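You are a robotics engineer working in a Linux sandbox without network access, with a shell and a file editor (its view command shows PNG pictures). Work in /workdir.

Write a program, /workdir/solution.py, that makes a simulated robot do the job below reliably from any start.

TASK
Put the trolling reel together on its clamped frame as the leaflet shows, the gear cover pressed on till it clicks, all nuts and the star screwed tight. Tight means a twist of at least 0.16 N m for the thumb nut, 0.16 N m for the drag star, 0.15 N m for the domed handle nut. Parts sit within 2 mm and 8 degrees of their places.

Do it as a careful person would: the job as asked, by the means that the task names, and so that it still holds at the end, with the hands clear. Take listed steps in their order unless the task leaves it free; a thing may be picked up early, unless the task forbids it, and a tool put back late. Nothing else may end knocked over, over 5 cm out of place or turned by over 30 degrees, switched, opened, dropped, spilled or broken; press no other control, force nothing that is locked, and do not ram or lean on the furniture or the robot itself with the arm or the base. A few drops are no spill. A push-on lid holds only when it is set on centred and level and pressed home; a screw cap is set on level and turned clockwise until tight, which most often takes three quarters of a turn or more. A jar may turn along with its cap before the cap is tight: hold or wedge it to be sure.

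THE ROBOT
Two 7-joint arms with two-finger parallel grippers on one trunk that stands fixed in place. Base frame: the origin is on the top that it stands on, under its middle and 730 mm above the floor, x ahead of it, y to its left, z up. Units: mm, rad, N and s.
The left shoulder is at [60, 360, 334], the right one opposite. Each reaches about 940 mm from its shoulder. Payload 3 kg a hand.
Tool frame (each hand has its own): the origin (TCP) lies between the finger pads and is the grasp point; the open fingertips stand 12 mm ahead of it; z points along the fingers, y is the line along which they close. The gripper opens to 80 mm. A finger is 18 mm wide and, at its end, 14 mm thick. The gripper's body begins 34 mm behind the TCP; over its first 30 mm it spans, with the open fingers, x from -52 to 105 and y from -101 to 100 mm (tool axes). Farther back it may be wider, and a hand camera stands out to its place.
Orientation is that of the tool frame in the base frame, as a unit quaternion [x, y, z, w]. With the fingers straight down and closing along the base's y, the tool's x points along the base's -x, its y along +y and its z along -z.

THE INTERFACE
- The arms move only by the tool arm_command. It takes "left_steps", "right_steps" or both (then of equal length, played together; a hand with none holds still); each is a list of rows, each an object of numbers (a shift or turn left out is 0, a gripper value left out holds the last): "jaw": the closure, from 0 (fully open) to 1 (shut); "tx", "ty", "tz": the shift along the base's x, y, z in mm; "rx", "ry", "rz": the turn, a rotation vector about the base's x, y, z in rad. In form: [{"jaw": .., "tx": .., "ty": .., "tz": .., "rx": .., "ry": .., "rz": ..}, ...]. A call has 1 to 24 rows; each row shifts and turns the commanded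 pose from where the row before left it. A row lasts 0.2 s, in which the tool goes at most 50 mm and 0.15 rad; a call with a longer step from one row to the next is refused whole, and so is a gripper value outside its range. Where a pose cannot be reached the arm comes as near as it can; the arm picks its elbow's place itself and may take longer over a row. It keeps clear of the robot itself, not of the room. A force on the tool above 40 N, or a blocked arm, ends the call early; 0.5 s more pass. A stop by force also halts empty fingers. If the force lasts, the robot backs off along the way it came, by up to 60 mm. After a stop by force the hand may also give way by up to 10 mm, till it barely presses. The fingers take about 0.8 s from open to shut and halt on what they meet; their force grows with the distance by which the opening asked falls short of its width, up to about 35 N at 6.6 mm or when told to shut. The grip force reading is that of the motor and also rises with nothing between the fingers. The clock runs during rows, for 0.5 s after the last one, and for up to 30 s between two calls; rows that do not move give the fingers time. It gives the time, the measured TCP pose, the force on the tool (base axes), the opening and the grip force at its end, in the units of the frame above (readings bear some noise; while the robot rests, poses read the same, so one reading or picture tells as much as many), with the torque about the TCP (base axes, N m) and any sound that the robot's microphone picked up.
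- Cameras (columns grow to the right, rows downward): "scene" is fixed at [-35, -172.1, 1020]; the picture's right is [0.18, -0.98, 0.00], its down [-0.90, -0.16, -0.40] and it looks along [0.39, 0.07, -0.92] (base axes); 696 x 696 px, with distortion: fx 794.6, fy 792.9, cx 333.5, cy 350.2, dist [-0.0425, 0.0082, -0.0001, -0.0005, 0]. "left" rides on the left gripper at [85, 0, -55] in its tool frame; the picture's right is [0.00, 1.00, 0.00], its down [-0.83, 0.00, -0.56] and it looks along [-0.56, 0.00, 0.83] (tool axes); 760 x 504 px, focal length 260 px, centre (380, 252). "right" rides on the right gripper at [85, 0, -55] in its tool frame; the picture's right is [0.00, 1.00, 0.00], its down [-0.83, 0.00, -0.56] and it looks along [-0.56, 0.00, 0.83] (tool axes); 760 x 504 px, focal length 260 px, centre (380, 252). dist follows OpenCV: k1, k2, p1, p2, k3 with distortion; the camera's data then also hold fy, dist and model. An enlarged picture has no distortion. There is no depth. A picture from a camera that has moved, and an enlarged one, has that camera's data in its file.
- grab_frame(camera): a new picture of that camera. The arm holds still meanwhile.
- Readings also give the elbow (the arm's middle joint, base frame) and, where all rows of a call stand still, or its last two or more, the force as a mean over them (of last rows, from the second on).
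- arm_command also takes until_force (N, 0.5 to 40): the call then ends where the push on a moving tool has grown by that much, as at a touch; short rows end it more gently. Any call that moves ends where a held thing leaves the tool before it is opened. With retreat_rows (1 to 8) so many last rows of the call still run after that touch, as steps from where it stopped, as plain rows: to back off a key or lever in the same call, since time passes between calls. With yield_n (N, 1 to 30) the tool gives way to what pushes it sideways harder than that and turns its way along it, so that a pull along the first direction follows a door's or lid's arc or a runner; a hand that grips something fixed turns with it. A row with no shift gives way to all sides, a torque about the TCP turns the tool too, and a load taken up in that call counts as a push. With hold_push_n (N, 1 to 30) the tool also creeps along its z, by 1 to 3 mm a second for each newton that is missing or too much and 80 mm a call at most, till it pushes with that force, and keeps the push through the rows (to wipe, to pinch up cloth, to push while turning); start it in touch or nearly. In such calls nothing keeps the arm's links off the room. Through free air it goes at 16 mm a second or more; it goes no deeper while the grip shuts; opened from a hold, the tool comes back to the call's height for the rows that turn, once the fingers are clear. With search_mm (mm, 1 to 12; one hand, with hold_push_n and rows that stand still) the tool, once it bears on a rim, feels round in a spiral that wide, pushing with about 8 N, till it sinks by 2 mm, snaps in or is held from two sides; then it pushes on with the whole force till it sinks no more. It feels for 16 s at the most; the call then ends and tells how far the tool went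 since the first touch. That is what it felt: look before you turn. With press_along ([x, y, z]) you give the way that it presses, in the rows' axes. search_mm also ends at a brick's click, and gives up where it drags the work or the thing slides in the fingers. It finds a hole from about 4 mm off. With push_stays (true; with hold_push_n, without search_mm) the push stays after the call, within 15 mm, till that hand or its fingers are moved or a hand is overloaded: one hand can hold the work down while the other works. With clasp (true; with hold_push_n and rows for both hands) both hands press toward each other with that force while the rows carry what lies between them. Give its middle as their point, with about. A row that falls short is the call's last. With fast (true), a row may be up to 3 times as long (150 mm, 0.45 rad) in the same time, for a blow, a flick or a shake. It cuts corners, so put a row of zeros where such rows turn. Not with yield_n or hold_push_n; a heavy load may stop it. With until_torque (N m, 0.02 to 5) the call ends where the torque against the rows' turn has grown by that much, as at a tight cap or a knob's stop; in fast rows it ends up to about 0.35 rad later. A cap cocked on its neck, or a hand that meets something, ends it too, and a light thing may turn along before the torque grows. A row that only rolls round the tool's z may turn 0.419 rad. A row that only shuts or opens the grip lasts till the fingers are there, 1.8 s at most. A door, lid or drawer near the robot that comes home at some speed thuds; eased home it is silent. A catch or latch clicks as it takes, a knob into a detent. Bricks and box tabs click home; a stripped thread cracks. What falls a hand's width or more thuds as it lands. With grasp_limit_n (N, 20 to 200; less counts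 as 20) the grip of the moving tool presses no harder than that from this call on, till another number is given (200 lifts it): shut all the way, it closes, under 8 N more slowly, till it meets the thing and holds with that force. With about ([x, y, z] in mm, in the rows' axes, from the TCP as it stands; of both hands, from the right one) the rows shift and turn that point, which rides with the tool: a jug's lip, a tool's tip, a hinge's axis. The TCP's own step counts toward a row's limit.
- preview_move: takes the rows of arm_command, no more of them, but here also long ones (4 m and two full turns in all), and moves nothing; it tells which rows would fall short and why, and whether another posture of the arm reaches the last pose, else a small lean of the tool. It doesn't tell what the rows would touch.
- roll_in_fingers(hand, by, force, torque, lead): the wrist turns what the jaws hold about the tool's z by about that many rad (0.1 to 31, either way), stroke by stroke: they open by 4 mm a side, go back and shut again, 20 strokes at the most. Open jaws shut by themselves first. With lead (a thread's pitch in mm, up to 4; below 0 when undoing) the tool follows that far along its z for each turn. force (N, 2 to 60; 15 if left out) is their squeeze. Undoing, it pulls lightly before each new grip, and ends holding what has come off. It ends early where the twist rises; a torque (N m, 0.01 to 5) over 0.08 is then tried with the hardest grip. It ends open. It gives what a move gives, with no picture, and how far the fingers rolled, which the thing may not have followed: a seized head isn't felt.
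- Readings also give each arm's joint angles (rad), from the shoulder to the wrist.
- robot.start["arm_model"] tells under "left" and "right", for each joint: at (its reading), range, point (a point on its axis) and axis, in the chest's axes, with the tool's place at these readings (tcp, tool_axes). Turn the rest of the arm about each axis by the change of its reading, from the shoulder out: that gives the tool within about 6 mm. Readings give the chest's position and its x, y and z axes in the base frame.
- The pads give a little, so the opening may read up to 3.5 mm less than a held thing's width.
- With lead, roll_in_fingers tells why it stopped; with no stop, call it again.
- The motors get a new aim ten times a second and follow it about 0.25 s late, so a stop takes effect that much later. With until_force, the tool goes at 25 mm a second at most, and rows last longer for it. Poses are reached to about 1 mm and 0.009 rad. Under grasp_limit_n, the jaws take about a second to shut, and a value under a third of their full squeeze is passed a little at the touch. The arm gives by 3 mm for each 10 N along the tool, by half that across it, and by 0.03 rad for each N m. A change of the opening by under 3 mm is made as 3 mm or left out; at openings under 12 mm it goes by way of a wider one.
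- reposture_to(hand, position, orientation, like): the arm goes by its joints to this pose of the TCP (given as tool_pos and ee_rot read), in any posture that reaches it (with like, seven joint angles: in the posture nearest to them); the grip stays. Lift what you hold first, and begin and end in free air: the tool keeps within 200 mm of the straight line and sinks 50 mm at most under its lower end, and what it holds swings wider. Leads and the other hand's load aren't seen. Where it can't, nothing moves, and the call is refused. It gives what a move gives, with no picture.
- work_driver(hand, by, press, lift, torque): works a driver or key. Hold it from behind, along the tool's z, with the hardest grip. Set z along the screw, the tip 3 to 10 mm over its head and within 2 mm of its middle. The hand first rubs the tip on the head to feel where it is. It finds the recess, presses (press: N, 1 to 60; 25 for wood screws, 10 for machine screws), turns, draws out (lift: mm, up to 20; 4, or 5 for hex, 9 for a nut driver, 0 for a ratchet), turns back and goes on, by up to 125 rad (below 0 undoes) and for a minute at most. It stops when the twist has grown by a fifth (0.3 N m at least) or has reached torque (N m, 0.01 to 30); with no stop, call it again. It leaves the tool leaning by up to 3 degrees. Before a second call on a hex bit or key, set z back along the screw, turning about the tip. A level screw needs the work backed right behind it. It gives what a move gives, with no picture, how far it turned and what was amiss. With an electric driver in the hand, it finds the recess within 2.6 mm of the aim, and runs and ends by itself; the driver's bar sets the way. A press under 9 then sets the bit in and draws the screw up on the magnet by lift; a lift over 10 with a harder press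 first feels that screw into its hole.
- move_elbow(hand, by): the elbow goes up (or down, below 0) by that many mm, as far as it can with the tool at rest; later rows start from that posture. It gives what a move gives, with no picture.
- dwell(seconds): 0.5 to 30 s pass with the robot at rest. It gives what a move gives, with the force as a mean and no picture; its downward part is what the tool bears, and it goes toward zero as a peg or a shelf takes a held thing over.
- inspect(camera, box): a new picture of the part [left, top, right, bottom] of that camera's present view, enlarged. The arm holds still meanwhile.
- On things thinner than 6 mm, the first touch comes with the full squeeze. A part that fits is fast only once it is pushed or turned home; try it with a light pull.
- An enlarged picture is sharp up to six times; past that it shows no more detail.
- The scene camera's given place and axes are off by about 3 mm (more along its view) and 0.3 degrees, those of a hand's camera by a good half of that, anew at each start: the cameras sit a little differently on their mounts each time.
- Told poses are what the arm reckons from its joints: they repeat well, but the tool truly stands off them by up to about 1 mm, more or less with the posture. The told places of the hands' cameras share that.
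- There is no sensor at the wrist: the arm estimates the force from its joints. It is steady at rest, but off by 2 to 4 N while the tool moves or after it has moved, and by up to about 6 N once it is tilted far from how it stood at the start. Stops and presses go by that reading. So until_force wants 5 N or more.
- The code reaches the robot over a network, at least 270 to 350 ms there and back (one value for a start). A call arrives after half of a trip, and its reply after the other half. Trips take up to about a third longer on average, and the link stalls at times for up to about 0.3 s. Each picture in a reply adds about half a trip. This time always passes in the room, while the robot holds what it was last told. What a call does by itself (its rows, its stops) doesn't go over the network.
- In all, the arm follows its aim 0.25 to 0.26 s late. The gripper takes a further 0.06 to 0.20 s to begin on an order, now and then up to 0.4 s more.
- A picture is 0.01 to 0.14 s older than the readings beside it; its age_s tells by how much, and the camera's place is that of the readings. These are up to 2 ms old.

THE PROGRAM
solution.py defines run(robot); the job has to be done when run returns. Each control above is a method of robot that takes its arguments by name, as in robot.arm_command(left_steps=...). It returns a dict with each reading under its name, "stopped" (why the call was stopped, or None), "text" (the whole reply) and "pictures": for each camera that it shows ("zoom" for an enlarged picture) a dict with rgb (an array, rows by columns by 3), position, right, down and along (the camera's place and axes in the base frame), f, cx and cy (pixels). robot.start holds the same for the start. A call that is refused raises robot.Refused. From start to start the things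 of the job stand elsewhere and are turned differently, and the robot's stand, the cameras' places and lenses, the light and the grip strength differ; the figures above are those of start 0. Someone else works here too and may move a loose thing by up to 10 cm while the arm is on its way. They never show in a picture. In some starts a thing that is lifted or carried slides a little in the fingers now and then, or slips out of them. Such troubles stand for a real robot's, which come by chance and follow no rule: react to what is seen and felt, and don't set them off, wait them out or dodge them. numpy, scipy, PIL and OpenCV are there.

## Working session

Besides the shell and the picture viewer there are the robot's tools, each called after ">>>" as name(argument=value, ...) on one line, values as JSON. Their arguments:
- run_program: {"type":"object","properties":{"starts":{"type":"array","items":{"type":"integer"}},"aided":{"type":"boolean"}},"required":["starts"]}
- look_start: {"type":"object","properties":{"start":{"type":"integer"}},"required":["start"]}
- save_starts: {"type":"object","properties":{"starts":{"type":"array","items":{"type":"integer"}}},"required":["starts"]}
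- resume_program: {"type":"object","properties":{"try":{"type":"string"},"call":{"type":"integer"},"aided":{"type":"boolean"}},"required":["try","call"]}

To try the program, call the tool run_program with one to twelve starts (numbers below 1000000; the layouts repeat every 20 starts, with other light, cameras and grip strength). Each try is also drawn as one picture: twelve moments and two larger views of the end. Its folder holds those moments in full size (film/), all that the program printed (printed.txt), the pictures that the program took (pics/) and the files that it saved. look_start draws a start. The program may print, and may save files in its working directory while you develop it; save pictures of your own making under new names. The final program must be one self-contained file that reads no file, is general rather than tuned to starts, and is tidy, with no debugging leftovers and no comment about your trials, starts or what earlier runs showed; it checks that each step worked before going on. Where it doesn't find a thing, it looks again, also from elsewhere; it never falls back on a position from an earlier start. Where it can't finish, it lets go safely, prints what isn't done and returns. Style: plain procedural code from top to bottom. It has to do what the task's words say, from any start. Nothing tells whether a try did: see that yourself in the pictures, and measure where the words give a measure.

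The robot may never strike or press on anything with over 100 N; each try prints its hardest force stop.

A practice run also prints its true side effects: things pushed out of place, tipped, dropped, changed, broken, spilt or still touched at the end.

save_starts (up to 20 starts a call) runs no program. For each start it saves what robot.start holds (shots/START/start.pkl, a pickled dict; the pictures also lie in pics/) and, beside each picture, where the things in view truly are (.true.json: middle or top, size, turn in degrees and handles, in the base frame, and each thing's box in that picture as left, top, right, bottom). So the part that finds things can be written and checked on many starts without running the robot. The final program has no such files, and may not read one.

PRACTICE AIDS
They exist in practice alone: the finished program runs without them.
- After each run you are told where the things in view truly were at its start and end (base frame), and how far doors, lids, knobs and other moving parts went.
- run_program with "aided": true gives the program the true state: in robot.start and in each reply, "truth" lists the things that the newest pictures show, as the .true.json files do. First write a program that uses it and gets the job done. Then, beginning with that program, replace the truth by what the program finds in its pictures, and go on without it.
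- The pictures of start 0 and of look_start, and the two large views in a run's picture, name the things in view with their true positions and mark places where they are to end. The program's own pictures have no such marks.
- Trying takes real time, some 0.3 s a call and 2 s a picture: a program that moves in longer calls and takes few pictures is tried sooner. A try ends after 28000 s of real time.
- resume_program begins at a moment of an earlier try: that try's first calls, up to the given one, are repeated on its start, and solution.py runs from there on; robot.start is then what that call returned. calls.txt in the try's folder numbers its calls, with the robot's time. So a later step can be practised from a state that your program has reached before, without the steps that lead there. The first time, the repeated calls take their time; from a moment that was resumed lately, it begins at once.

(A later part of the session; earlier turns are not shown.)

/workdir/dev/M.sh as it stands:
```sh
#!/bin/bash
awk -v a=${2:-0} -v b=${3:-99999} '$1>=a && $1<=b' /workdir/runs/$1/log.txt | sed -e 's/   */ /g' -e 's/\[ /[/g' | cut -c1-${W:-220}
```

```bash
cd /workdir; W=260 dev/M.sh 038_start206 2295 2335 | cut -c1-230; echo; W=260 dev/M.sh 038_start206 2383 2400 | cut -c1-230;echo; W=260 dev/M.sh 038_start206 2440 2456 | cut -c1-230; echo; W=260 dev/M.sh 038_start206 2540 2558 | cut -c1-230;  W=260 dev/M.sh 038_start206 2596 2608 | cut -c1-230; grep -h "SETBACK\|PREVIEW" runs/038_start206/log.txt | awk '$1>2300 && $1<2400' | cut -c1-250
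```

```text
2295 . l arm [269.7 -242.1 62.5] y-30.3 t0.1 F [1.1 -0.2 0.2] Tz-0.12 w 80.0 q3 0.63 q7 1.12 
2295 examine steel washer [261.9 -236.5 8.2] y1.1 t0.1 up1.0 [0.89] o47 cpu2.2
2295 plan_for steel washer left yaw345 pitch-10 open46 cost10.4 spotNone cpu4.5
2303 . l arm [269.7 -242.1 62.5] y-30.3 t0.1 F [1.1 -0.2 0.1] Tz-0.11 w 46.0 q3 0.63 q7 1.12 
2304 . l arm [261. -236.2 46.5] y-14.0 t9.9 F [-1.8 0.5 0.3] Tz-0.05 w 46.0 q3 0.47 q7 1.61 
2306 . l arm [261.5 -236.2 44.7] y-14.0 t10.3 F [-1.4 0.9 0.3] Tz0.05 w 46.0 q3 0.46 q7 1.61 
2309 . l arm until_for=7 [261. -236.7 21.9] y-14.1 t9.8 F [-0.5 1.6 4.5] Tz0.05 w 46.0 q3 0.44 q7 1.62 
2311 . l arm [260.9 -237. 21.8] y-14.1 t9.8 F [-0.4 1.5 5.2] Tz0.04 w 30.0 q3 0.44 q7 1.62 
2312 . l arm until_for=20 [261.3 -235.8 44.5] y-14.1 t9.7 F [-0.5 0.2 -0.6] Tz-0.41 w 30.0 q3 0.46 q7 1.60 
2312 take steel washer hover0.94 all0.90 d[0.1 -0. -0.3] w30.0/32.0 cpu0.2
2312 PREVIEW l [370.2 -423.5 179.8] y-59.8 t10.0 left hand would fall short: row 9 (row 9: the arm would meet the other arm; short by 25.0 mm and 0.0 rad; no clear posture reaches the last pose from here; it does with the tool tur
2312 SETBACK do_step o_step/bring/<genexpr>/fetch/put_on/travel/travel/route/passable_share : the hand cannot reach its goal
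2318 . l arm [260.4 -235.4 110.3] y-14.1 t9.7 F [-0.1 0.8 -0.7] Tz-0.18 w 29.9 q3 0.54 q7 1.52 
2320 . l arm [228.8 -234.9 109.8] y-45.0 t10.1 F [-0.2 1.9 -0.3] Tz-0.06 w 29.9 q3 0.66 q7 1.08 
2321 . l arm [229.3 -233.9 56.6] y-45.0 t10.1 F [-0.1 2.5 0.1] Tz-0.02 w 29.9 q3 0.56 q7 1.16 
2321 has_slid steel washer False d[-1. 1.2 -1.3] r[-0.1 0.9 0. ] tight0.87 loose0.93 d[-4.2 0.8 1.3] r[-0. -0.4 -1.1] o48 cpu1.0
2323 . l arm [229.3 -234.4 45. ] y-45.0 t10.5 F [1.5 1.4 0.1] Tz0.07 w 29.9 q3 0.53 q7 1.18 left OOR: row 1 (row 1: the arm would meet the robot's body; short by 9.0 mm and 0.0 rad)
2324 . l arm [229.3 -234.5 45. ] y-45.0 t10.5 F [1.3 1.3 0.2] Tz0.09 w 29.9 q3 0.53 q7 1.18 left OOR: row 1 (row 1: the arm would meet the robot's body; short by 6.0 mm and 0.0 rad)
2326 . l arm [229.2 -234.5 45. ] y-45.0 t10.5 F [1.4 1.2 0.3] Tz0.08 w 29.9 q3 0.53 q7 1.18 left OOR: row 1 (row 1: the arm would meet the robot's body; short by 5.0 mm and 0.0 rad)
2326 SETBACK set_aside set_aside/settle : the hand fell short of its pose
2328 . l arm until_for=6 [229. -234.3 21.9] y-44.9 t10.6 F [0.7 0.3 1.7] Tz0.02 w 30.0 q3 0.49 q7 1.21 stopped in row 9 (left hand): UF; ~ now lies on the row's line, as far along as th
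2330 . l arm [228.9 -234.3 21.9] y-45.0 t10.5 F [0.7 -0.1 0.5] Tz0.01 w 39.0 q3 0.49 q7 1.21 
2331 . l arm [228.8 -234.1 43.6] y-45.0 t10.5 F [1.2 1.4 -0.1] Tz-0.12 w 39.0 q3 0.53 q7 1.18 
2331 recover lost[('steel washer', array([231.1, -234.8, 10.8]))] cpu2.1
2334 . l arm [265.1 -207.1 150.3] y-44.9 t10.4 F [0.1 1.3 -1.2] Tz-0.04 w 80.0 q3 0.71 q7 0.94 

2383 . l arm until_for=20 [230.9 -235.8 43.6] y121.4 t10.6 F [-0.6 1.1 -1.4] Tz-0.18 w 29.8 q3 0.51 q7 -2.25 
2383 take steel washer hover0.95 all0.91 d[0. 0.1 -0.3] w29.8/32.0 cpu0.7
2383 PREVIEW l [370.5 -424. 180. ] y120.2 t10.0 left hand would fall short: row 10 (row 10: the arm would meet the other arm; short by 32.0 mm and 0.0 rad; no clear posture reaches the last pose from here; it does with the tool tu
2383 SETBACK do_step o_step/bring/<genexpr>/fetch/put_on/travel/travel/route/passable_share : the hand cannot reach its goal
2387 . l arm [229.3 -234.2 57.3] y135.0 t9.7 F [-1.2 0.7 -0.8] Tz-0.18 w 29.8 q3 0.46 q7 -2.05 
2387 has_slid steel washer False d[0.4 -0.2 2.1] r[0.2 -0.1 0. ] tight0.89 loose0.90 d[0.1 -0.2 2.3] r[0.2 -0.3 0.1] o50 cpu1.1
2390 . l arm [229.5 -234.5 38.6] y135.2 t9.8 F [1.6 2.3 0.2] Tz0.12 w 29.8 q3 0.43 q7 -2.03 
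2394 . l arm until_for=6 [229.1 -235.2 21.6] y135.0 t9.8 F [-2. 3.3 -0.2] Tz0.02 w 29.9 q3 0.41 q7 -2.01 stopped in row 14 (left hand): UF; ~ now lies on the row's line, as far along as t
2396 . l arm [229.3 -234.1 21.8] y135.0 t10.0 F [-2.2 3.5 0.2] Tz0.05 w 39.0 q3 0.41 q7 -2.00 
2397 . l arm [229.1 -234.7 43.8] y135.0 t10.1 F [-0.8 1.5 -0.7] Tz-0.19 w 38.9 q3 0.44 q7 -2.03 
2397 set_aside steel washer [230. -235.8 5.5] y15.1 t0.0 cpu1.3
2399 . l arm [229.2 -235. 68. ] y135.0 t10.1 F [-1.8 1.3 1.4] Tz-0.26 w 38.9 q3 0.48 q7 -2.06 
2399 recover lost[] cpu1.5
2399 plan_for steel washer NONE cpu7.8

2442 . r arm [370.9 -235.8 71.6] y-0.0 t44.8 F [-1. 0.3 -0.2] Tz0.33 w 46.0 q3 0.43 q7 0.25 
2443 . r arm [237.4 -239.5 71.9] y-15.3 t37.6 F [-0.6 1.2 -0.2] Tz0.20 w 46.0 q3 0.55 q7 0.18 
2444 . r arm [237.1 -238.6 46.9] y-14.5 t38.3 F [-1. 0.8 0.1] Tz0.38 w 46.0 q3 0.53 q7 0.20 
2446 . r arm [237.5 -239. 47.8] y-15.1 t37.7 F [-1.6 1.2 -1.6] Tz0.41 w 46.0 q3 0.54 q7 0.18 
2449 . r arm until_for=7 [237.4 -239.3 23.3] y-15.2 t37.7 F [0.3 1.5 0. ] Tz0.33 w 46.0 q3 0.53 q7 0.22 stopped in row 11 (right hand): UF; ~ now lies on the row's line, as far along as 
2451 . r arm [238.3 -239.4 23.3] y-15.2 t37.7 F [-0.3 1.4 3.3] Tz0.36 w 0.0 q3 0.53 q7 0.23 
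2453 . r arm [237.5 -239.3 23.1] y-15.2 t37.7 F [-1.5 0.8 -1. ] Tz0.27 w 45.6 q3 0.53 q7 0.23 
2453 best steel washer [231.8 -237.4 7.5] y-0.0 t0.1 0.92 o52
2453 SETBACK do_step do_step/bring/<genexpr>/fetch/take/take : the steel washer did not come with the hand
2456 . r arm [237.6 -239.5 47.7] y-15.3 t37.7 F [-0.6 1.4 -0.8] Tz0.31 w 45.6 q3 0.57 q7 0.20 
2456 recover lost[] cpu0.0
2456 plan_for steel washer right yaw30 pitch30 open46 cost13.8 spotNone cpu5.0

2543 . l arm [208.1 -243.5 399.6] y-107.3 t20.0 F [-1.2 0.3 -0.3] Tz0.00 w 46.0 q3 0.82 q7 -0.68 
2545 . l arm [208.4 -243.4 47.1] y-108.1 t20.3 F [-2. 1.4 -0.9] Tz0.14 w 46.0 q3 0.45 q7 -0.44 
2547 . l arm [208.1 -243.4 47.2] y-107.5 t19.8 F [-2.5 2.1 -1.3] Tz0.21 w 46.0 q3 0.44 q7 -0.43 
2550 . l arm until_for=7 [208.3 -244.1 22.7] y-107.4 t19.8 F [-2.3 2.9 2.9] Tz0.10 w 45.9 q3 0.39 q7 -0.42 
2551 . l arm [208.8 -244.5 23.8] y-107.4 t19.9 F [-1.1 3. 7.7] Tz-0.09 w 0.0 q3 0.39 q7 -0.42 
2553 . l arm [208.9 -244.1 23.7] y-107.4 t19.7 F [-0.7 1.5 0.8] Tz0.05 w 46.1 q3 0.39 q7 -0.42 
2553 best steel washer [208.3 -246.7 7.9] y-2.6 t0.6 0.91 o56
2553 SETBACK do_step do_step/bring/<genexpr>/fetch/take/take : the steel washer did not come with the hand
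2558 . l arm [207.4 -244.2 45.5] y-107.4 t19.7 F [-0.4 2.9 1.1] Tz-0.01 w 46.1 q3 0.42 q7 -0.42 
2558 recover lost[] cpu0.0
2558 plan_for steel washer left yaw210 pitch-20 open46 cost15.1 spotNone cpu3.5
2597 . l arm [210.1 -257. 47.2] y-149.5 t20.0 F [-0.4 2.3 -0.7] Tz0.06 w 46.0 q3 0.45 q7 -1.52 
2598 . l arm [211.9 -256.9 47.3] y-149.5 t20.0 F [0.1 2.1 -1.3] Tz0.06 w 46.0 q3 0.45 q7 -1.52 
2599 . l arm [211.9 -257. 47.3] y-149.5 t20.0 F [0.1 2. -1.3] Tz0.07 w 46.0 q3 0.45 q7 -1.52 
2600 . l arm [210.2 -257.3 46.8] y-149.9 t19.8 F [0.8 2.5 0.2] Tz-0.06 w 46.0 q3 0.44 q7 -1.52 
2603 . l arm until_for=7 [211.7 -257.6 22.8] y-149.2 t20.1 F [-0.3 1.2 2.2] Tz0.23 w 46.1 q3 0.42 q7 -1.54 
2605 . l arm [212.8 -257.5 24.9] y-149.1 t20.0 F [-0.2 0.5 2. ] Tz0.02 w 0.0 q3 0.42 q7 -1.54 stopped in row 1 (left hand): the force on the tool passed its limit at 40 N (the readings are from after the stop); ~ is now the mea
2606 . l arm [212.7 -257.1 24.8] y-149.2 t20.1 F [-0.5 1.2 -1.2] Tz0.02 w 46.5 q3 0.42 q7 -1.54 
2606 best steel washer [208.7 -259.1 7.7] y0.6 t0.3 0.92 o58
2606 SETBACK do_step do_step/bring/<genexpr>/fetch/take/take : the steel washer did not come with the hand
2312   PREVIEW l [ 370.2 -423.5  179.8] y-59.8 t10.0 left hand would fall short: row 9 (row 9: the arm would meet the other arm; short by 25.0 mm and 0.0 rad; no clear posture reaches the last pose from here; it does with the tool turned by [-0.454, 
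2312 SETBACK do_step o_step/bring/<genexpr>/fetch/put_on/travel/travel/route/passable_share : the hand cannot reach its goal
2326 SETBACK set_aside set_aside/settle : the hand fell short of its pose
2383   PREVIEW l [ 370.5 -424.   180. ] y120.2 t10.0 left hand would fall short: row 10 (row 10: the arm would meet the other arm; short by 32.0 mm and 0.0 rad; no clear posture reaches the last pose from here; it does with the tool turned by [-0.454
2383 SETBACK do_step o_step/bring/<genexpr>/fetch/put_on/travel/travel/route/passable_share : the hand cannot reach its goal
```

```bash
cd /workdir; cat dev/src/e_plan.py
```

```text
# ---------------------------------------------------------------------------------------------------- planning

YAWS = np.arange(0, 360, 15)
ENDS, SIDES = np.array([90, 270]), np.array([0, 180])  # turns of the tool that close it along a part's x, or along its y
# Ways to hold each part: turns of the tool, the place between the pads, the fingertips' height over the part's bottom.
# A part is put on the reel in the first of its ways; the others serve to get it out of a tight place.
GRIPS = {"foot": [(np.r_[ENDS, SIDES], (0, 0), 40)], "pillar": [(YAWS, (0, 0), 39)], "spool": [(YAWS, (0, 0), 68)],
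         "head plate": [(YAWS, SHAFT, 35)], "thumb nut": [(YAWS, (0, 0), 2.5)], "main gear": [(YAWS, (0, 0), -4)],
         "pinion": [(YAWS, (0, 0), 2.5)], "black washer": [(YAWS, (0, 0), -5)], "steel washer": [(YAWS, (0, 0), -4)],
         "sleeve": [(YAWS, (0, 0), 3)], "star": [(YAWS[::4], (0, 0), -3)], "domed nut": [(YAWS, (0, 0), 2.5)],
         "cover": [(np.r_[SIDES, SIDES + 12, SIDES - 12], (0, 0), 15),
                   (np.r_[SIDES + 24, SIDES - 24], (0, 0), 11), (np.r_[ENDS, ENDS + 15, ENDS - 15], (-8.3, 0), 11)],
         "handle": [(ENDS, (0, 0), 0.5), *[(YAWS, (0, y), 10) for y in (-48, 48)]]}
PITCHES = (0, 10, -10, 20, -20, 30, -30, 38, -38, 45, -45, 48, 52, -52, 58)
SIDE_PITCHES = (75, -75, 90, -90, 105, -105, -125, -132, 160, -160, 180)  # for parts that lie or are upside down
LOOSE_GRIPS = ((0, 0), (4, 0), (8, 0), (0, 12), (0, 24))  # rolls and drags to fall back on, in a tight place
ROUND = ("pillar", "spool", "thumb nut", "main gear", "pinion", "black washer", "steel washer", "sleeve", "star", "domed nut")
TWIST, SIXTH = 0.17, 60 * DEG  # the torque in N m that counts as tight, and the turn from one arm of the star to the next
LEAST_PITCHES = np.array([-38, -30, -18])  # at lower pitches the camera meets the table, by the height of the grip
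MOST_LEAN = 24  # a part set down with more lean may fall over


def leaflet_steps():
    """The leaflet's steps, in order.

    Each has its part's seat, the depth by which the part is let down on to it and how far it may be left to slide by
    itself. A threaded part also has its thread's lead and the height that it is then screwed down by.
    """
    steps = [("foot", RODS[0], 30, 75, 0), *[("pillar", rod, 30, 75, 10) for rod in RODS[1:]], ("spool", (0, 0), 21, 76, 0),
             ("head plate", (0, 0), 86, 27, 0), *[("thumb nut", rod, 99, 6, 0, 0.8, 5) for rod in RODS],
             ("main gear", SHAFT, 96, 60, 24), ("pinion", (0, 0), 94, 19, 14), ("black washer", SHAFT, 106, 50, 18),
             ("steel washer", SHAFT, 109, 47, 15), ("sleeve", SHAFT, 112, 44, 9), ("cover", SHAFT, 95.5, 61, 4),
             ("star", SHAFT, 134, 22, 0, 1.0, 6), ("handle", SHAFT, 142.5, 14, 0), ("domed nut", SHAFT, 152, 4, 0, 1.0, 6)]
    return [SimpleNamespace(kind=kind, seat=job.frame @ shift(*place, height), depth=depth, drop=drop, thread=thread, part=None)
            for kind, place, height, depth, drop, *thread in steps]


def grip_pose(place, tips, yaw, pitch):
    """The tool's pose on a part. From above, the fingers' lowest corner is at the height of the tips."""
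    if abs(pitch) > 60 * DEG:
        return shift(*place, tips + 7) @ downward(yaw, pitch) @ shift(z=-8)
    depth = 12 - 7 * np.cos(pitch) ** 4  # where the part's axis crosses the middle of the pads
    return (shift(*place, tips + (12 - depth) * np.cos(pitch) + 9 * abs(np.sin(pitch))) @ downward(yaw, pitch)
            @ shift(z=-depth))


def pinched(kind, grip):
    """The part's width between the pads, or 0 if they miss it or if the hand would touch it elsewhere."""
    points = placed(inverse(grip), SHAPES[kind].skin)
    near = (np.abs(points - [0, 0, 1.75]) < [9, 42, 9.75]).all(1)
    if near.sum() < 8 or abs(points[near, 1].max() + points[near, 1].min()) > 3:
        return 0
    width = np.ptp(points[near, 1])
    boxes = np.vstack([finger_boxes(width + 2), np.add(HAND_BOXES, [[-3], [3]])])
    return 0 if ((points[:, None] > boxes[:, 0]) & (points[:, None] < boxes[:, 1])).all(2).any() else width


def grips_on(part, roll=0, drag=0):
    """The grips that suit the part as it lies, each with the tool's pose over it.

    The standing foot may also be taken askew; it then turns as the fingers shut. With a roll, one end of the hand is
    raised and the part tips with it. With a drag the tool stands that far aside, and one finger draws the part over.
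    """
    shape, top, ways = SHAPES[part.kind], body(part)[:, 2].max(), []
    ground = np.where(job.heights < middle_of(part)[2], job.heights, job.ground)
    ends = [part.pose] + [part.pose @ turned_about(shape.middle * [0, 0, 1], (np.pi, 0, 0))] * (part.kind in REVERSIBLE)
    standing = max(end[2, 2] for end in ends) > 0.7
    skews = (0, 15, -15, 28, -28, 38, -38) if standing and part.kind == "foot" else [0]
    for lying, skew, (number, (yaws, place, height)) in product(ends, skews, enumerate(GRIPS[part.kind])):
        for yaw, pitch in product(ENDS if skew else yaws, PITCHES + (() if standing else SIDE_PITCHES)):
            grip, end = grip_pose(place, height, yaw * DEG, pitch * DEG), lying @ turn(z=skew * DEG)
            line = (end @ grip)[:3, 1] * [1, 1, 0]
            end = shift(*drag * line) @ turned_about(placed(end, shape.middle), roll * DEG * np.cross(line, [0, 0, 1])) @ end
            if (end @ grip)[2, 2] > -0.45 or abs((end @ grip)[2, 1]) > 0.3 or not 0 < (width := pinched(part.kind, grip)) < 74 - 2 * abs(drag):
                continue
            tips = grid([-9, 0, 9], np.outer([-1, 1], width / 2 + np.array([0, 7, 14, 20])).ravel(), [12])
            rise = max(0.0, 0.7 - headroom(ground, (end @ grip)[None], tips)[0])
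            pose = shift(z=rise) @ end @ grip
            shallow = pose if standing else pose @ shift(z=-2)  # on what lies, the pads have to reach past the widest place
            if rise == 0 or abs(pinched(part.kind, inverse(end) @ shallow) - width) < (2 if standing else 1):
                over = shift(z=max(24, top + 12 - placed(pose, tips)[:, 2].min())) @ pose
                ways.append(SimpleNamespace(end=end, grip=inverse(end) @ pose, over=over, width=width, yaw=yaw, pitch=pitch,
                                            span=2 * round(width / 2 + abs(skew) / 4 + abs(drag)), rise=rise,
                                            final=number == 0 and abs(pitch) <= 52 and not roll,
                                            cost=10 * np.arccos(min(-pose[2, 2], 1)) + 10 * abs(pose[2, 1]) + (rise + abs(skew) + abs(drag)) / 3))
    return ways


def picks(ways):
    """Those of the grips that the working hand can get to, each with its opening and cost; the cheapest first."""
    found = []
    for span, play_room in product({way.span for way in ways}, (14, 7)):
        alike, opening = [way for way in ways if way.span == span], min(span + play_room, 80)
        poses = np.array([np.linspace(way.end @ way.grip, way.over, 3) for way in alike])
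        joints, grade = graded(poses, (min(way.width for way in alike), opening))
        costs = effort(poses[:, 2], joints[:, 2]) + 10 / grade.min(1).clip(1, 8) + (14 - play_room) / 5
        found += [SimpleNamespace(**{**vars(way), "hand": job.hand, "opening": opening, "cost": way.cost + cost})
                  for way, cost, margins, angles in zip(alike, costs, grade, joints) if margins.min() and np.ptp(angles[:, 6]) < 1]
    return sorted(found, key=lambda way: way.cost)


def puts(seats, depth, drop, grip, width):
    """The ways to let a part down on to one of the seats, the cheapest first. Each tells how far short to let go."""
    shorts = np.unique(np.linspace(0, drop, 4))
    poses = np.array([[shift(z=rise) @ seat @ grip for rise in (*shorts, (drop + depth) / 2, depth + 10)] for seat in seats])
    joints, grade = graded(poses, (width, width + 7))
    ways = []
    for seat, angles, margins, cost in zip(seats, joints, grade, effort(poses[:, -1], joints[:, -1])):
        ways += [SimpleNamespace(seat=seat, short=short, cost=cost + 10 / min(margins[number:].min(), 8) + short / 5)
                 for number, short in enumerate(shorts) if margins[number:].min() and np.ptp(angles[number:, 6]) < 1]
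    return sorted(ways, key=lambda way: way.cost)


def reel_puts(step, grip, width):
    turns = YAWS if step.kind in ROUND else SIDES if step.kind == "handle" else [0]
    return puts([step.seat @ turn(z=yaw * DEG) for yaw in turns], step.depth, step.drop, grip, width)


def by_hands(function, *given):
    """The ways that the function finds for either hand, the cheapest first. A change of hands costs extra."""
    working, ways = job.hand, []
    for job.hand in HANDS:
        ways += [SimpleNamespace(**{**vars(way), "hand": job.hand, "cost": way.cost + 0.5 * (job.hand != working)})
                 for way in function(*given)]
    job.hand = working
    return sorted(ways, key=lambda way: way.cost)


def direct_picks(grips, step):
    """The picks from which the working hand can go on to put the part on the reel, with the cost of both."""
    found, put_costs = [], {}
    for way in picks([way for way in grips if way.final]):
        if found and way.cost > min(other.cost for other in found) - 1:
            break
        key = (way.pitch, 0 if step.kind in ROUND else way.yaw)
        if key not in put_costs:
            put_costs[key] = [put.cost for put in reel_puts(step, way.grip, way.width)[:1]]
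        found += [SimpleNamespace(**{**vars(way), "cost": way.cost + cost + abs(way.pitch) / 20, "spot": None}) for cost in put_costs[key]]
    return found


def free_spots(kind, near):
    """Level places with room for a part of this kind, apart from each other and from hard places; open ones near the point first."""
    size = int(SHAPES[kind].radius + 8) // 2 * 2 + 1
    level = cv2.dilate(job.maps[2], np.ones((size, size))) == cv2.erode(job.ground, np.ones((size, size)))
    rooms = [np.minimum(MAP_CELL * cv2.distanceTransform(np.uint8(job.maps[2] < top), cv2.DIST_L2, 3), 130) for top in (12, 32)]
    spots = placed(job.frame, grid(np.arange(-200, 171, 10), np.arange(-330, 291, 10), [0]))
    spots[:, 2] = job.ground[cells(spots)]
    reach = norm(spots[:, :2] - shoulder(job.hand)[:2])
    costs = (norm(spots - near) / 150 - sum(rooms)[cells(spots)] / 40 + (np.abs(reach - 550) - 200).clip(0) / 20
             + (165 - norm(spots - job.frame[:3, 3])).clip(0) / 8)
    found = []
    for spot in spots[np.argsort(costs)]:
        if (level[cells(spot)] and spot[2] < 10 and all(norm(spot - other) > 70 for other in found)
                and all(norm(spot - other) > 170 for other in job.hard_places)):
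            found.append(spot)
    return found


def tippings(pitch, rest):
    """How far to turn a part about the closing line to set it down upright (0), on its side (90) or upside down (180).

    The part is held at the pitch. In a steep grip it is set down leaning, and rights itself. The least lean comes first.
    """
    tip = min((rest, -rest), key=lambda tip: abs(wrapped(pitch + tip - 20, 360)))
    held = wrapped(pitch + tip, 360)
    return sorted(set(tip + np.clip(LEAST_PITCHES - held, 0, MOST_LEAN))) if -52 <= held <= 58 else []


def puts_at(spot, kind, pose, grip, width):
    """The ways to set a part down on a spot as it lies in the pose, but for a turn about the upright."""
    pose = shift(*-placed(pose, SHAPES[kind].middle)) @ pose
    pose[2, 3] -= placed(pose, SHAPES[kind].skin)[:, 2].min()
    return puts([shift(*spot) @ turn(z=yaw * DEG) @ pose for yaw in YAWS], 25, 0, grip, width)


def aside_puts(kind, spot, grip, width, tips):
    """The ways to set a part down on a spot, turned about the closing line by the first tip that works. Tall parts are stood straight."""
    poses = [turn(*(0 if kind in TALL and abs(tip) < 45 else tip * DEG) * grip[:3, 1]) for tip in tips]
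    return next(filter(None, (puts_at(spot, kind, pose, grip, width) for pose in poses)), [])


def at_rest(kind, pose):
    """The pose that a part takes when it is let go in this one."""
    shape, axis = SHAPES[kind], pose[:3, 2]
    righted = unit(axis * ([0, 0, 1] if abs(axis[2]) > 0.7 else [1, 1, 0]))
    level = turned_about(placed(pose, shape.middle), unit(np.cross(axis, righted)) * np.arccos(min(axis @ righted, 1))) @ pose
    return shift(z=placed(pose, shape.skin)[:, 2].min() - placed(level, shape.skin)[:, 2].min()) @ level


def aside_picks(grips, part, step, rest):
    """The best pick to set the part down in that rest, at a spot from which it can go on to the reel or to a better rest."""
    ways = picks([way for way in grips if tippings(way.pitch, rest)])
    ways = sorted({(way.pitch, way.final): way for way in reversed(ways)}.values(), key=lambda way: way.cost)
    found = []
    for number, spot in enumerate(free_spots(part.kind, part.pose[:3, 3])[:8] if ways else ()):
        options = [(way, aside_puts(part.kind, spot, way.grip, way.width, tippings(way.pitch, rest))) for way in ways[:3]]
        for way, put in [(way, put) for way, some in options for put in some[:1 if part.kind in ROUND and not rest else 12:3]][:5]:
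            later = grips_on(SimpleNamespace(kind=part.kind, pose=at_rest(part.kind, put.seat)))
            onward = (by_hands(picks, [grip for grip in later if tippings(grip.pitch, rest - 90)]) if rest
                      else by_hands(direct_picks, later, step))
            found += [SimpleNamespace(**{**vars(way), "cost": way.cost + put.cost + then.cost, "spot": put.seat}) for then in onward[:1]]
            if onward and onward[0].cost < 10 + 3 * number:
                return found
    return found


def end_picks(part):
    """The best pick to lift a lying part out of a tight place by its two ends, and to lay it down on a free spot."""
    middle, top, grips = middle_of(part), body(part)[:, 2].max(), []
    for side, pitch, aside, depth in product(ENDS, PITCHES[:11], (0, 3, -3, 6, -6), (8, 6, 4.5)):
        pose = grip_pose(middle[:2], top - depth, np.arctan2(*part.pose[1::-1, 2]) + side * DEG, pitch * DEG) @ shift(x=aside)
        grip = inverse(part.pose) @ pose
        if 0 < (width := pinched(part.kind, grip @ shift(z=-1.5))) < 70:
            grips.append(SimpleNamespace(end=part.pose, grip=grip, over=shift(z=24) @ pose, width=width, span=2 * round(width / 2),
                                         rise=1, cost=30 - depth + abs(pitch) / 5 + abs(aside) / 2))
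    for way, spot in product(picks(grips)[:3], free_spots(part.kind, middle)[:4]):
        for put in puts_at(spot, part.kind, part.pose, way.grip, way.width)[:1]:
            return [SimpleNamespace(**vars(way), spot=put.seat)]
    return []


def plan_for(part, step, aside, change=0):
    """The best way to take the part: for the reel if that can be done, or else to set it down elsewhere, as upright as may be.

    The change is the extra cost of going over to the other hand.
    """
    def cost(way):
        return way.cost + change * (way.hand != job.hand)

    update_maps(without=part)
    ways = []
    offsets = (0, 5, -5) if part.kind in ROUND and part.kind != "star" else [0]  # finer turns of the tool, where needed
    for (roll, drag), offset in product(LOOSE_GRIPS[:1 if part.kind in TALL else None], offsets):
        if any(cost(way) < 36 for way in ways):
            break
        turned = SimpleNamespace(kind=part.kind, pose=part.pose @ turn(z=offset * DEG))
        grips = grips_on(turned, roll, drag) + (grips_on(turned, -roll, -drag) if roll or drag else [])
        found = [] if aside else by_hands(direct_picks, grips, step)
        for rest in (0, 90, 180)[:1 + round(np.arccos(np.clip(max([way.end[2, 2] for way in grips], default=1), -1, 1)) / (90 * DEG))]:
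            if not found or not rest and found[0].cost > 24:
                found += by_hands(aside_picks, grips, part, step, rest)
        ways += found
    if abs(part.pose[2, 2]) < 0.25 and all(cost(way) > 30 for way in ways):
        ways += by_hands(end_picks, part)
    update_maps()
    way = min(ways, key=cost, default=None)
    if way and way.hand == job.hand and (is_barred(way.over) or is_barred(way.end @ way.grip)):
        return plan_for(part, step, aside, change)
    return way


def slides(part):
    """The ways to draw the part to a more open place with the shut fingers on its top, the cheapest first."""
    points, middle, moves = body(part), middle_of(part), []
    tops, bottom = points[points[:, 2] > points[:, 2].max() - 1], points[:, 2].min()
    crowding = cv2.GaussianBlur((job.heights - bottom).clip(0, 60), (0, 0), 12)
    for bearing, length in grid(YAWS * DEG, (20, 40, 60)):
        move = length * turn(z=bearing)[:3, 0]
        swept = points + np.linspace(0, move, 12)[:, None]
        caught = (job.heights[cells(swept)] > swept[..., 2] + 1.5).mean(1)
        if caught.max() < caught[0] + 0.03 and job.maps[2][cells(middle + move)] > bottom - 10:
            moves.append(move)
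    top, found = tops[norm(tops - tops.mean(0)).argmin()], []
    edges = [(0, 0), (0, 6), (0, -6), *[(pitch, x * np.sign(pitch)) for pitch in (20, -20, 38, -38, 52) for x in (9, 4)]]
    touches = np.array([shift(*top) @ downward(yaw * DEG, pitch * DEG) @ shift(x, y, -12) for (pitch, x), y, yaw in product(edges, (0, -8, 8), YAWS)])
    touches = touches[graded(touches, 1)[1] > 0][:150]
    for move in sorted(moves, key=lambda move: crowding[cells(middle + move)])[:8 * bool(len(touches))]:
        poses = np.array([[shift(*aside) @ touch for aside in ((0, 0, 25), 0 * move, move / 2, move)] for touch in touches])
        joints, grade = graded(poses, 1)
        costs = (effort(poses[:, 0], joints[:, 0]) + 10 / grade.min(1).clip(1, 8) + norm(touches[:, :3, 3] - top - [0, 0, 12]) / 2
                 + 2 * crowding[cells(middle + move)])
        found += [SimpleNamespace(over=over, move=move, cost=cost) for over, cost, margins in zip(poses[:, 0], costs, grade) if margins.min()]
    return sorted(found, key=lambda way: way.cost)


def pick_costs(part, parts, reel):
    """The costs of all picks of the part, the lowest first, if only these parts lay about and the reel were this one."""
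    known, job.parts, job.reel = (job.parts, job.reel), parts, reel
    update_maps(without=part)
    costs = [way.cost for way in by_hands(picks, grips_on(part))]
    job.parts, job.reel = known
    update_maps()
    return costs


def shut_in(part):
    """Whether the part will be much harder to take than now, or in few ways only, once the reel has grown up to its step."""
    before = job.steps[:max(number for number, step in enumerate(job.steps) if step.kind == part.kind)]
    others = [other for other in job.parts if other.kind == part.kind or all(step.kind != other.kind for step in before)]
    later = pick_costs(part, others, [SimpleNamespace(kind=step.kind, pose=step.seat) for step in before])
    return len(later) < 9 or later[0] > min(pick_costs(part, job.parts, job.reel), default=99) + 4


def screw_grip(step, height, yaw, pitch):
    """The tool's pose for screwing the step's part, which stands at this height.

    The fingertips keep clear of the handle under the domed nut, and an upright hand passes over the shaft beside a thumb nut.
    """
    _, place, tips = GRIPS[step.kind][0]
    lowest = step.seat[2, 3] + (3.5 if step.kind == "thumb nut" and not pitch else -1 if step.kind == "domed nut" else -10)
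    return shift(*step.seat[:2, 3]) @ grip_pose(place, max(height + tips, lowest), yaw, pitch)


def strokes(step, opening):
    """The clear strokes for screwing the step's part: pitch, first yaw and sweep. The cheapest come first."""
    pose, spacing = step.part.pose, 60 if step.kind == "star" else 5  # the fingers go between the star's arms
    yaws, found = yaw_of(pose) + np.arange(0, 360, 5) * DEG, []
    for pitch in np.array([0, 10, -10, 15, -15, 20, -20, 25, -25, 30, -30]) * DEG:
        poses = np.array([[screw_grip(step, step.seat[2, 3] + rise, yaw, pitch) for rise in (-step.thread[1], 0, 20)] for yaw in yaws])
        joints, grade = graded(poses, opening)
        costs = effort(poses[:, 2], joints[:, 2]) / 2 + 20 * abs(pitch)
        for margin, first in product((4, 2), range(0, len(yaws), spacing // 5)):
            clear = (grade.min(1) >= margin) & (np.abs(joints[:, 0, 6] - np.roll(joints[:, 0, 6], 1)) < 1)
            sweep = 5 * (np.argmin(np.r_[clear[first - np.arange(61)], False]) - 1) // spacing * spacing
            if sweep >= 15:
                found.append(SimpleNamespace(pitch=pitch, yaw=yaws[first], sweep=sweep * DEG, cost=costs[first] + 400 / sweep + 24 / margin))
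    return sorted(found, key=lambda stroke: stroke.cost)
```

```bash
cd /workdir; cat dev/src/d_arm.py
```

```text
# ---------------------------------------------------------------------------------------------------- the arm

HANDS = ("right", "left")
CAMERA = np.array([[0, -0.8266, -0.5628, 85], [1, 0, 0, 0], [0, -0.5628, 0.8266, -55], [0, 0, 0, 1]])
HAND_BOXES = [((-21, -101, -64), (21, 101, -34)), ((-32, -103, -104), (32, 103, -50)), ((-52, -22, -104), (-21, 22, -45)),
              ((32, -8, -92), (70, 8, -58)), ((66, -14, -80), (105, 14, -36))]
FINGER_BOXES = [((-9, 0, -8), (9, 14, 12)), ((-10.5, 5, -20), (10.5, 20, -8)), ((-10.5, 5, -34), (10.5, 27, -20))]
HAND_CORNERS = np.array([(0, -100, -70), (0, 100, -70), (100, 0, -60), (0, 0, 0)])
MARGINS = (1, 2, 4, 8, 16)  # clearances that a pose is graded by


def call(name, **given):
    try:
        reply = getattr(job.robot, name)(**given)
    except job.robot.Refused as reason:
        raise Setback(f"the robot refused: {reason}") from None
    if "left_tool_pos" in reply:
        job.readings = reply
    job.clicked |= "snap" in reply["text"].partition("heard:")[2].partition("\n")[0]
    return reply


def reading(name):
    return np.array(job.readings[f"{job.hand}_{name}"], float)


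def tool():
    pose = shift(*(reading("tool_pos") + job.biases[job.hand]))
    pose[:3, :3] = Rotation.from_quat(reading("ee_rot")).as_matrix()
    return pose


def other_hand():
    return HANDS[1 - HANDS.index(job.hand)]


def shoulder(hand):
    return np.add(job.arms[hand]["point"][0], job.chest)


def nearest_hand(point):
    return min(HANDS, key=lambda hand: norm(shoulder(hand) - point))


def chain(joints):
    """For rows of joint angles: the joints' axes, points on them and the tool's poses."""
    arm = job.arms[job.hand]
    poses = np.tile(shift(*job.chest), (len(joints), 1, 1))
    axes, points = [], []
    for angles, axis, point in zip((joints - arm["at"]).T, unit(np.array(arm["axis"])), np.array(arm["point"])):
        axes.append(poses[:, :3, :3] @ axis)
        points.append(poses[:, :3, :3] @ point + poses[:, :3, 3])
        step = np.tile(np.eye(4), (len(joints), 1, 1))
        step[:, :3, :3] = Rotation.from_rotvec(np.outer(angles, axis)).as_matrix()
        step[:, :3, 3] = point - step[:, :3, :3] @ point
        poses = poses @ step
    home = shift(*arm["tcp"])
    home[:3, :3] = np.transpose(arm["tool_axes"])
    return np.stack(axes, 1), np.stack(points, 1), poses @ home


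def postures(poses):
    """Joint angles with the elbow up for tool poses, and whether they reach them with some travel to spare.

    The elbow may fold a little past its limit here, as the robot makes up for that by swinging it aside.
    """
    poses = np.reshape(poses, (-1, 4, 4))
    side = 1 if job.hand == "right" else -1
    wrist = poses[:, :3, 3] - 207 * poses[:, :3, 2] - shoulder(job.hand)
    bearing = np.arctan2(wrist[:, 1], wrist[:, 0])
    joints = np.tile([0, 0.1, 0, 2.1, 0, 0.9, 0], (len(poses), 1))
    joints[:, 0] = side * bearing
    joints[:, 6] = side * (bearing - np.arctan2(-poses[:, 0, 1], poses[:, 1, 1]))
    for _ in range(20):
        axes, points, reached = chain(joints)
        error = np.c_[(poses - reached)[:, :3, 3] / 300,
                      Rotation.from_matrix(poses[:, :3, :3] @ reached[:, :3, :3].transpose(0, 2, 1)).as_rotvec(),
                      -joints[:, 2]]
        slopes = np.concatenate([np.cross(axes, reached[:, None, :3, 3] - points) / 300, axes,
                                 np.tile(np.eye(7)[:, 2:3], (len(poses), 1, 1))], 2)
        step = np.linalg.solve(slopes @ slopes.transpose(0, 2, 1) + 1e-3 * np.eye(7), slopes @ error[..., None])[..., 0]
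        joints += step / np.maximum(1, np.abs(step).max(1, keepdims=True) / 0.5)
    low, high = np.transpose(job.arms[job.hand]["range"])
    middle = (low[6] + high[6]) / 2
    joints[:, 6] = middle + wrapped(joints[:, 6] - middle)
    inside = (joints > low + [0.1, 0.1, 0, 0.35, 1.0, 0.7, 0.08]) & (joints < high - [0.1, 0.1, 0, -0.06, 1.0, 0.1, 0.08])
    return joints, inside.all(1) & (norm(error) < 0.01)


def box_skin(low, high, spacing):
    points = grid(*[np.linspace(a, b, int(np.ceil((b - a) / spacing)) + 1) for a, b in zip(low, high)])
    return points[((points == low) | (points == high)).any(1)]


def finger_boxes(opening, spared=0.0):
    """The boxes of both fingers, without a layer of their inner sides. A pair of openings gives all that they sweep."""
    boxes = np.array(FINGER_BOXES, float)
    boxes[..., 1] = boxes[..., 1].clip(spared) + np.divide(opening, 2)
    return np.sort(np.vstack([boxes, boxes * [1, -1, 1]]), 1)


HAND_POINTS = np.vstack([box_skin(*box, 6) for box in HAND_BOXES] + [prism(-160, -104, circle(45)).edges[::2, 0]])


def update_maps(without=None):
    """Draws the obstacle maps anew from the fixtures and the parts, each widened by its margin."""
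    job.heights = job.fixed.copy()
    for part in job.parts + job.reel:
        if part is not without:
            points = body(part)
            np.maximum.at(job.heights, cells(points), points[:, 2])
    job.maps = {margin: widened(np.maximum(job.heights, job.unseen), margin) for margin in MARGINS}
    job.link_maps = {}
    for hand in HANDS:
        (foot_x, foot_y), others = cells(shoulder(hand)), job.maps[16].copy()
        others[:foot_x + 56, foot_y - 60:foot_y + 60] = 0  # the arm keeps its links off its own foot by itself
        job.link_maps[hand] = cv2.dilate(others, np.ones((41, 41)))


def headroom(heights, poses, points):
    """How far the lowest of the points stays above the height map, for each pose."""
    gaps = []
    for some in np.array_split(poses, 1 + len(poses) // 64):
        world = points @ some[:, :3, :3].transpose(0, 2, 1) + some[:, None, :3, 3]
        gaps.append((world[..., 2] - heights[cells(world)]).min(1))
    return np.concatenate(gaps)


def arm_clear(poses, joints):
    """In which of the poses the arm's links pass all obstacles, and arm and hand keep away from the other shoulder."""
    points = chain(joints)[1]
    links = np.stack([poses[:, :3, 3] - 210 * poses[:, :3, 2]]
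                     + [points[:, 3] + share * (points[:, 4] - points[:, 3]) for share in (0.25, 0.5, 0.75, 1)], 1)
    corners = HAND_CORNERS @ poses[:, :3, :3].transpose(0, 2, 1) + poses[:, None, :3, 3]
    ahead, beside, above = np.moveaxis(links - shoulder(other_hand()), 2, 0)
    return ((links[..., 2] - job.link_maps[job.hand][cells(links)] > 60).all(1)
            & (np.hypot(ahead / np.interp(above, (-100, -15, 60), (180, 240, 262)), beside / 185) > 1).all(1)
            & (norm((corners - shoulder(other_hand())) * [1, 1, 0.8]) > 160).all(1))


def clearance(poses, joints, opening, load=None):
    """The widest of MARGINS by which hand, arm and load pass all obstacles in each pose, or 0."""
    free = arm_clear(poses, joints)
    grade = np.zeros(len(poses))
    for margin in MARGINS:
        fingers = np.vstack([box_skin(*box, 4) for box in finger_boxes(opening, min(margin + 1.5, 13))])
        for shape, above in ((fingers, -0.6 if margin < 16 else 8), (HAND_POINTS, min(margin, 8)), (load, min(margin, 8))):
            if shape is not None and free.any():
                free[free] = headroom(job.maps[margin], poses[free], shape) > above
        grade[free] = margin
    return grade


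def nearness(poses, other, distance, angle):
    """Which of the poses lie near the other one, which are turned like it and which are pitched like it."""
    return [norm(poses[:, :3, column] - other[:3, column]) < most for column, most in ((3, distance), (0, angle), (2, 0.1))]


def graded(poses, opening, load=None):
    """The postures for an array of poses of any shape, and their clearances, which are 0 out of reach."""
    flat = np.reshape(poses, (-1, 4, 4))
    joints, reached = postures(flat)
    for hand, barred in job.barred:
        reached &= (hand != job.hand) | ~np.all(nearness(flat, barred, 25, 0.35), 0)
    grade = np.zeros(len(flat))
    if reached.any():
        grade[reached] = clearance(flat[reached], joints[reached], opening, load)
    return joints.reshape(*np.shape(poses)[:-2], 7), grade.reshape(np.shape(poses)[:-2])


def effort(poses, joints):
    """A cost for going to each pose. It grows with the joints' travel, near the elbow's limits and with each failure near that pose."""
    cost = np.abs(joints - reading("joint angles")).max(1) / 4 + 6 * (0.75 - joints[:, 3]).clip(0) + 30 * (joints[:, 3] - 2.9).clip(0)
    for hand, failed in job.failures:
        near, turned_alike, pitched_alike = nearness(poses, failed, 60, 0.6)
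        cost += (hand == job.hand) * near * (1 + 3 * turned_alike * (1 + pitched_alike))
    return cost


def row_count(start, goal, pace=48.0, twist=0.145):
    move, spin = difference(start, goal)
    return max(norm(move) / pace, norm(spin) / twist)


def rows_between(start, goal, pace=48.0, twist=0.145):
    count = max(1, int(np.ceil(row_count(start, goal, pace, twist))))
    return [dict(zip(("tx", "ty", "tz", "rx", "ry", "rz"), np.hstack(difference(start, goal)) / count)) for _ in range(count)]


def rows_down(depth, pace):
    return rows_between(np.eye(4), shift(z=-depth), pace)


def jaw_row(opening):
    return {"jaw": 1 - min(opening, 80) / 80}


def play(rows, **how):
    """Runs rows of any number. The reply is that of the last call; a stop ends them."""
    for first in range(0, len(rows), 24):
        reply = call("arm_command", **{job.hand + "_steps": rows[first:first + 24]}, **how)
        if reply["stopped"]:
            break
    return reply


def checked(reply):
    if reply["stopped"]:
        raise Setback(f"the hand was stopped: {reply['stopped']}")


def settle(goal):
    """Takes the tool straight to a pose nearby, and corrects it till it is there."""
    for share in (1, 0.6, 0.5):
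        checked(play([{key: share * value for key, value in row.items()} for row in rows_between(tool(), goal)]))
        move, spin = difference(tool(), goal)
        if norm(move[:2]) < 0.6 and norm(spin) < 0.009:
            break
    if norm(move) > 3 or norm(spin) > 0.04:
        raise Setback("the hand fell short of its pose")


def corners(pose, joints, height):
    """Poses at the height over the given one, with their postures: right above it first, then aside and turned a little."""
    if pose[2, 3] >= height:
        return [(pose, joints)]
    point = pose[:3, 3]
    away, out = [unit((point - shoulder(hand)) * [1, 1, 0]) for hand in (nearest_hand(point), job.hand)]
    asides = [0 * away] + [far * way for far in (20, 45, 80, 130) for way in (away, unit(away + [1, 0, 0]), -out)]
    poses = np.array([shift(*(aside + [0, 0, height - point[2]])) @ turned_about(point, (0, 0, yaw)) @ pose
                      for yaw in (0, 0.5, -0.5) for aside in asides])
    found, reached = postures(poses)
    reached &= (np.abs(found[:, 6] - joints[6]) < 2) & arm_clear(poses, found)
    return list(zip(poses[reached], found[reached]))


def swing(first, last):
    """The tool's poses, about a row apart, while the joints go evenly from one posture to another."""
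    poses = chain(np.linspace(first, last, 21))[2]
    count = 20 * max(row_count(*pair) for pair in zip(poses, poses[1:]))
    return list(chain(np.linspace(first, last, int(1.1 * count) + 2)[1:])[2])


def passable_share(poses):
    """The share of the way through the poses that the robot itself finds it can go."""
    poses = [tool(), poses[0], *poses[1:-2][::1 + len(poses) // 20], *poses[-2:]]
    rows = [rows_between(*pair, 4000, 4)[0] for pair in zip(poses, poses[1:])]
    trouble = call("preview_move", **{job.hand + "_steps": rows})["text"].partition("fall short: row")[2]
    if "no clear posture" in trouble:
        job.barred.append((job.hand, poses[-1]))
        raise Setback("the hand cannot reach its goal")
    return (int(trouble.replace(",", " ").split()[0]) - 1) / len(rows) if trouble else 1


def is_barred(pose):
    """Whether the robot itself finds no clear posture for the pose."""
    try:
        passable_share([pose])
        return False
    except Setback:
        return True


def route(start, goal, opening, load):
    """The lowest clear way up, across by the joints and down: the poses from its first corner to its second.

    A hand that is too near to something already may find no clear way up. It then takes the steepest one.
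    """
    def clear(poses, joints, width):
        aside = [norm(poses[:, :2, 3] - end[:2, 3]) + 100 * norm(poses[:, :3, 0] - end[:3, 0]) for end in (start, goal)]
        return (clearance(poses, joints, width, load) >= np.select([aside[0] < 5, np.minimum(*aside) < 30], [0, 1], margin)).all()

    def legs(end, joints, width, any_way=False):
        return (pair for pair in corners(end, joints, height)[:12]
                if any_way or clear(np.linspace(end, pair[0], 20), np.linspace(joints, pair[1], 20), width))

    (first, last), reached = postures([start, goal])
    if not reached[0] or abs(first[6] - reading("joint angles")[6]) > 2:
        first = reading("joint angles")
    lowest, previews = 0, 0
    if norm(goal[:2, 3] - start[:2, 3]) > 130:  # a long way also passes over parts that may have been moved into it
        lowest = max([body(part)[:, 2].max() for part in job.parts] + [45]) + 12 + (15 if load is None else load[:, 2].max())
    heights = lowest + np.array([0, 40, 70, 110, 150, 190, 230, 280, 340, 400])
    hemmed_in = not clearance(start[None], first[None], reading("grip_width"), load)[0]
    for any_way, margin, height in [*product([False], (16, 4), heights), *product([True] * hemmed_in, [16], heights[3:])]:
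        ups, downs = legs(start, first, reading("grip_width"), any_way), legs(goal, last, opening)
        up, down = next(ups, None), next(downs, None)
        while up and down and previews < 40:
            sweep = np.linspace(up[1], down[1], 8 + int(40 * np.abs(down[1] - up[1]).max()))
            if not clear(chain(sweep)[2], sweep, opening):
                break
            across = [up[0], *swing(up[1], down[1])[:-1], down[0]]
            share, previews = passable_share([*across, goal]), previews + 1
            if share == 1:
                return across
            up, down = (next(ups, None), down) if share < 0.5 else (up, next(downs, None))
    raise Setback("there is no clear way for the hand")


def raise_elbow():
    if chain(postures(tool())[0])[1][0, 3, 2] - reading("elbow")[2] > 30:
        checked(call("move_elbow", hand=job.hand, by=300))


def travel(goal, opening=None):
    """Takes the tool to a pose by a clear way, with what it holds. Empty fingers go to the opening as it sets off."""
    job.aim, start = goal, tool()
    load = placed(inverse(job.held.grip), thinned(SHAPES[job.held.part.kind].skin, 3)) if job.held else None
    poses = route(start, goal, opening or reading("grip_width"), load)
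    rows = rows_between(start, poses[0]) if poses[0][2, 3] > start[2, 3] else []
    if opening and abs(opening - reading("grip_width")) > 2:
        rows.append(jaw_row(opening))
    if rows:
        checked(play(rows))
    checked(play([row for pair in zip(poses, poses[1:]) for row in rows_between(*pair)]))
    raise_elbow()
    if row_count(tool(), poses[-1]) > 0.1:
        settle(poses[-1])
    if poses[-1][2, 3] > goal[2, 3]:
        checked(play(rows_between(tool(), goal)))


def travel_to_best(poses, costs, opening=None, margin=4):
    """Goes to the cheapest of the poses that the hand can get to, and gives its number."""
    joints, grade = graded(poses, opening or reading("grip_width"))
    for _ in range(6):
        total = np.where(grade >= margin, costs + effort(poses, joints) + 8 / np.maximum(grade, 1), np.inf)
        if np.isinf(total.min()):
            break
        try:
            travel(poses[total.argmin()], opening)
            return total.argmin()
        except Setback:
            job.failures.append((job.hand, job.aim))
            grade[total.argmin()] = 0
            if job.readings["stopped"]:
                raise
    raise Setback("the hand found no place to go to")


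def park():
    """Takes the working hand out of the way, to its own side, and farther back if the frame stands close to its shoulder."""
    side, foot = 1 if job.hand == "left" else -1, shoulder(job.hand)[:2]
    places = [(115, 600, 350)] * int(norm(job.frame[:2, 3] - foot) < 350) + [(bearing, 400, 400) for bearing in (85, 70, 55, 40, 25)]
    poses = [shift(*foot, height) @ turn(z=side * bearing * DEG) @ shift(x=out) @ downward(0) for bearing, out, height in places]
    travel_to_best(np.array(poses), 2.0 * np.arange(len(poses)), margin=16)


def use(hand):
    if hand != job.hand:
        park()
        job.hand = hand
```

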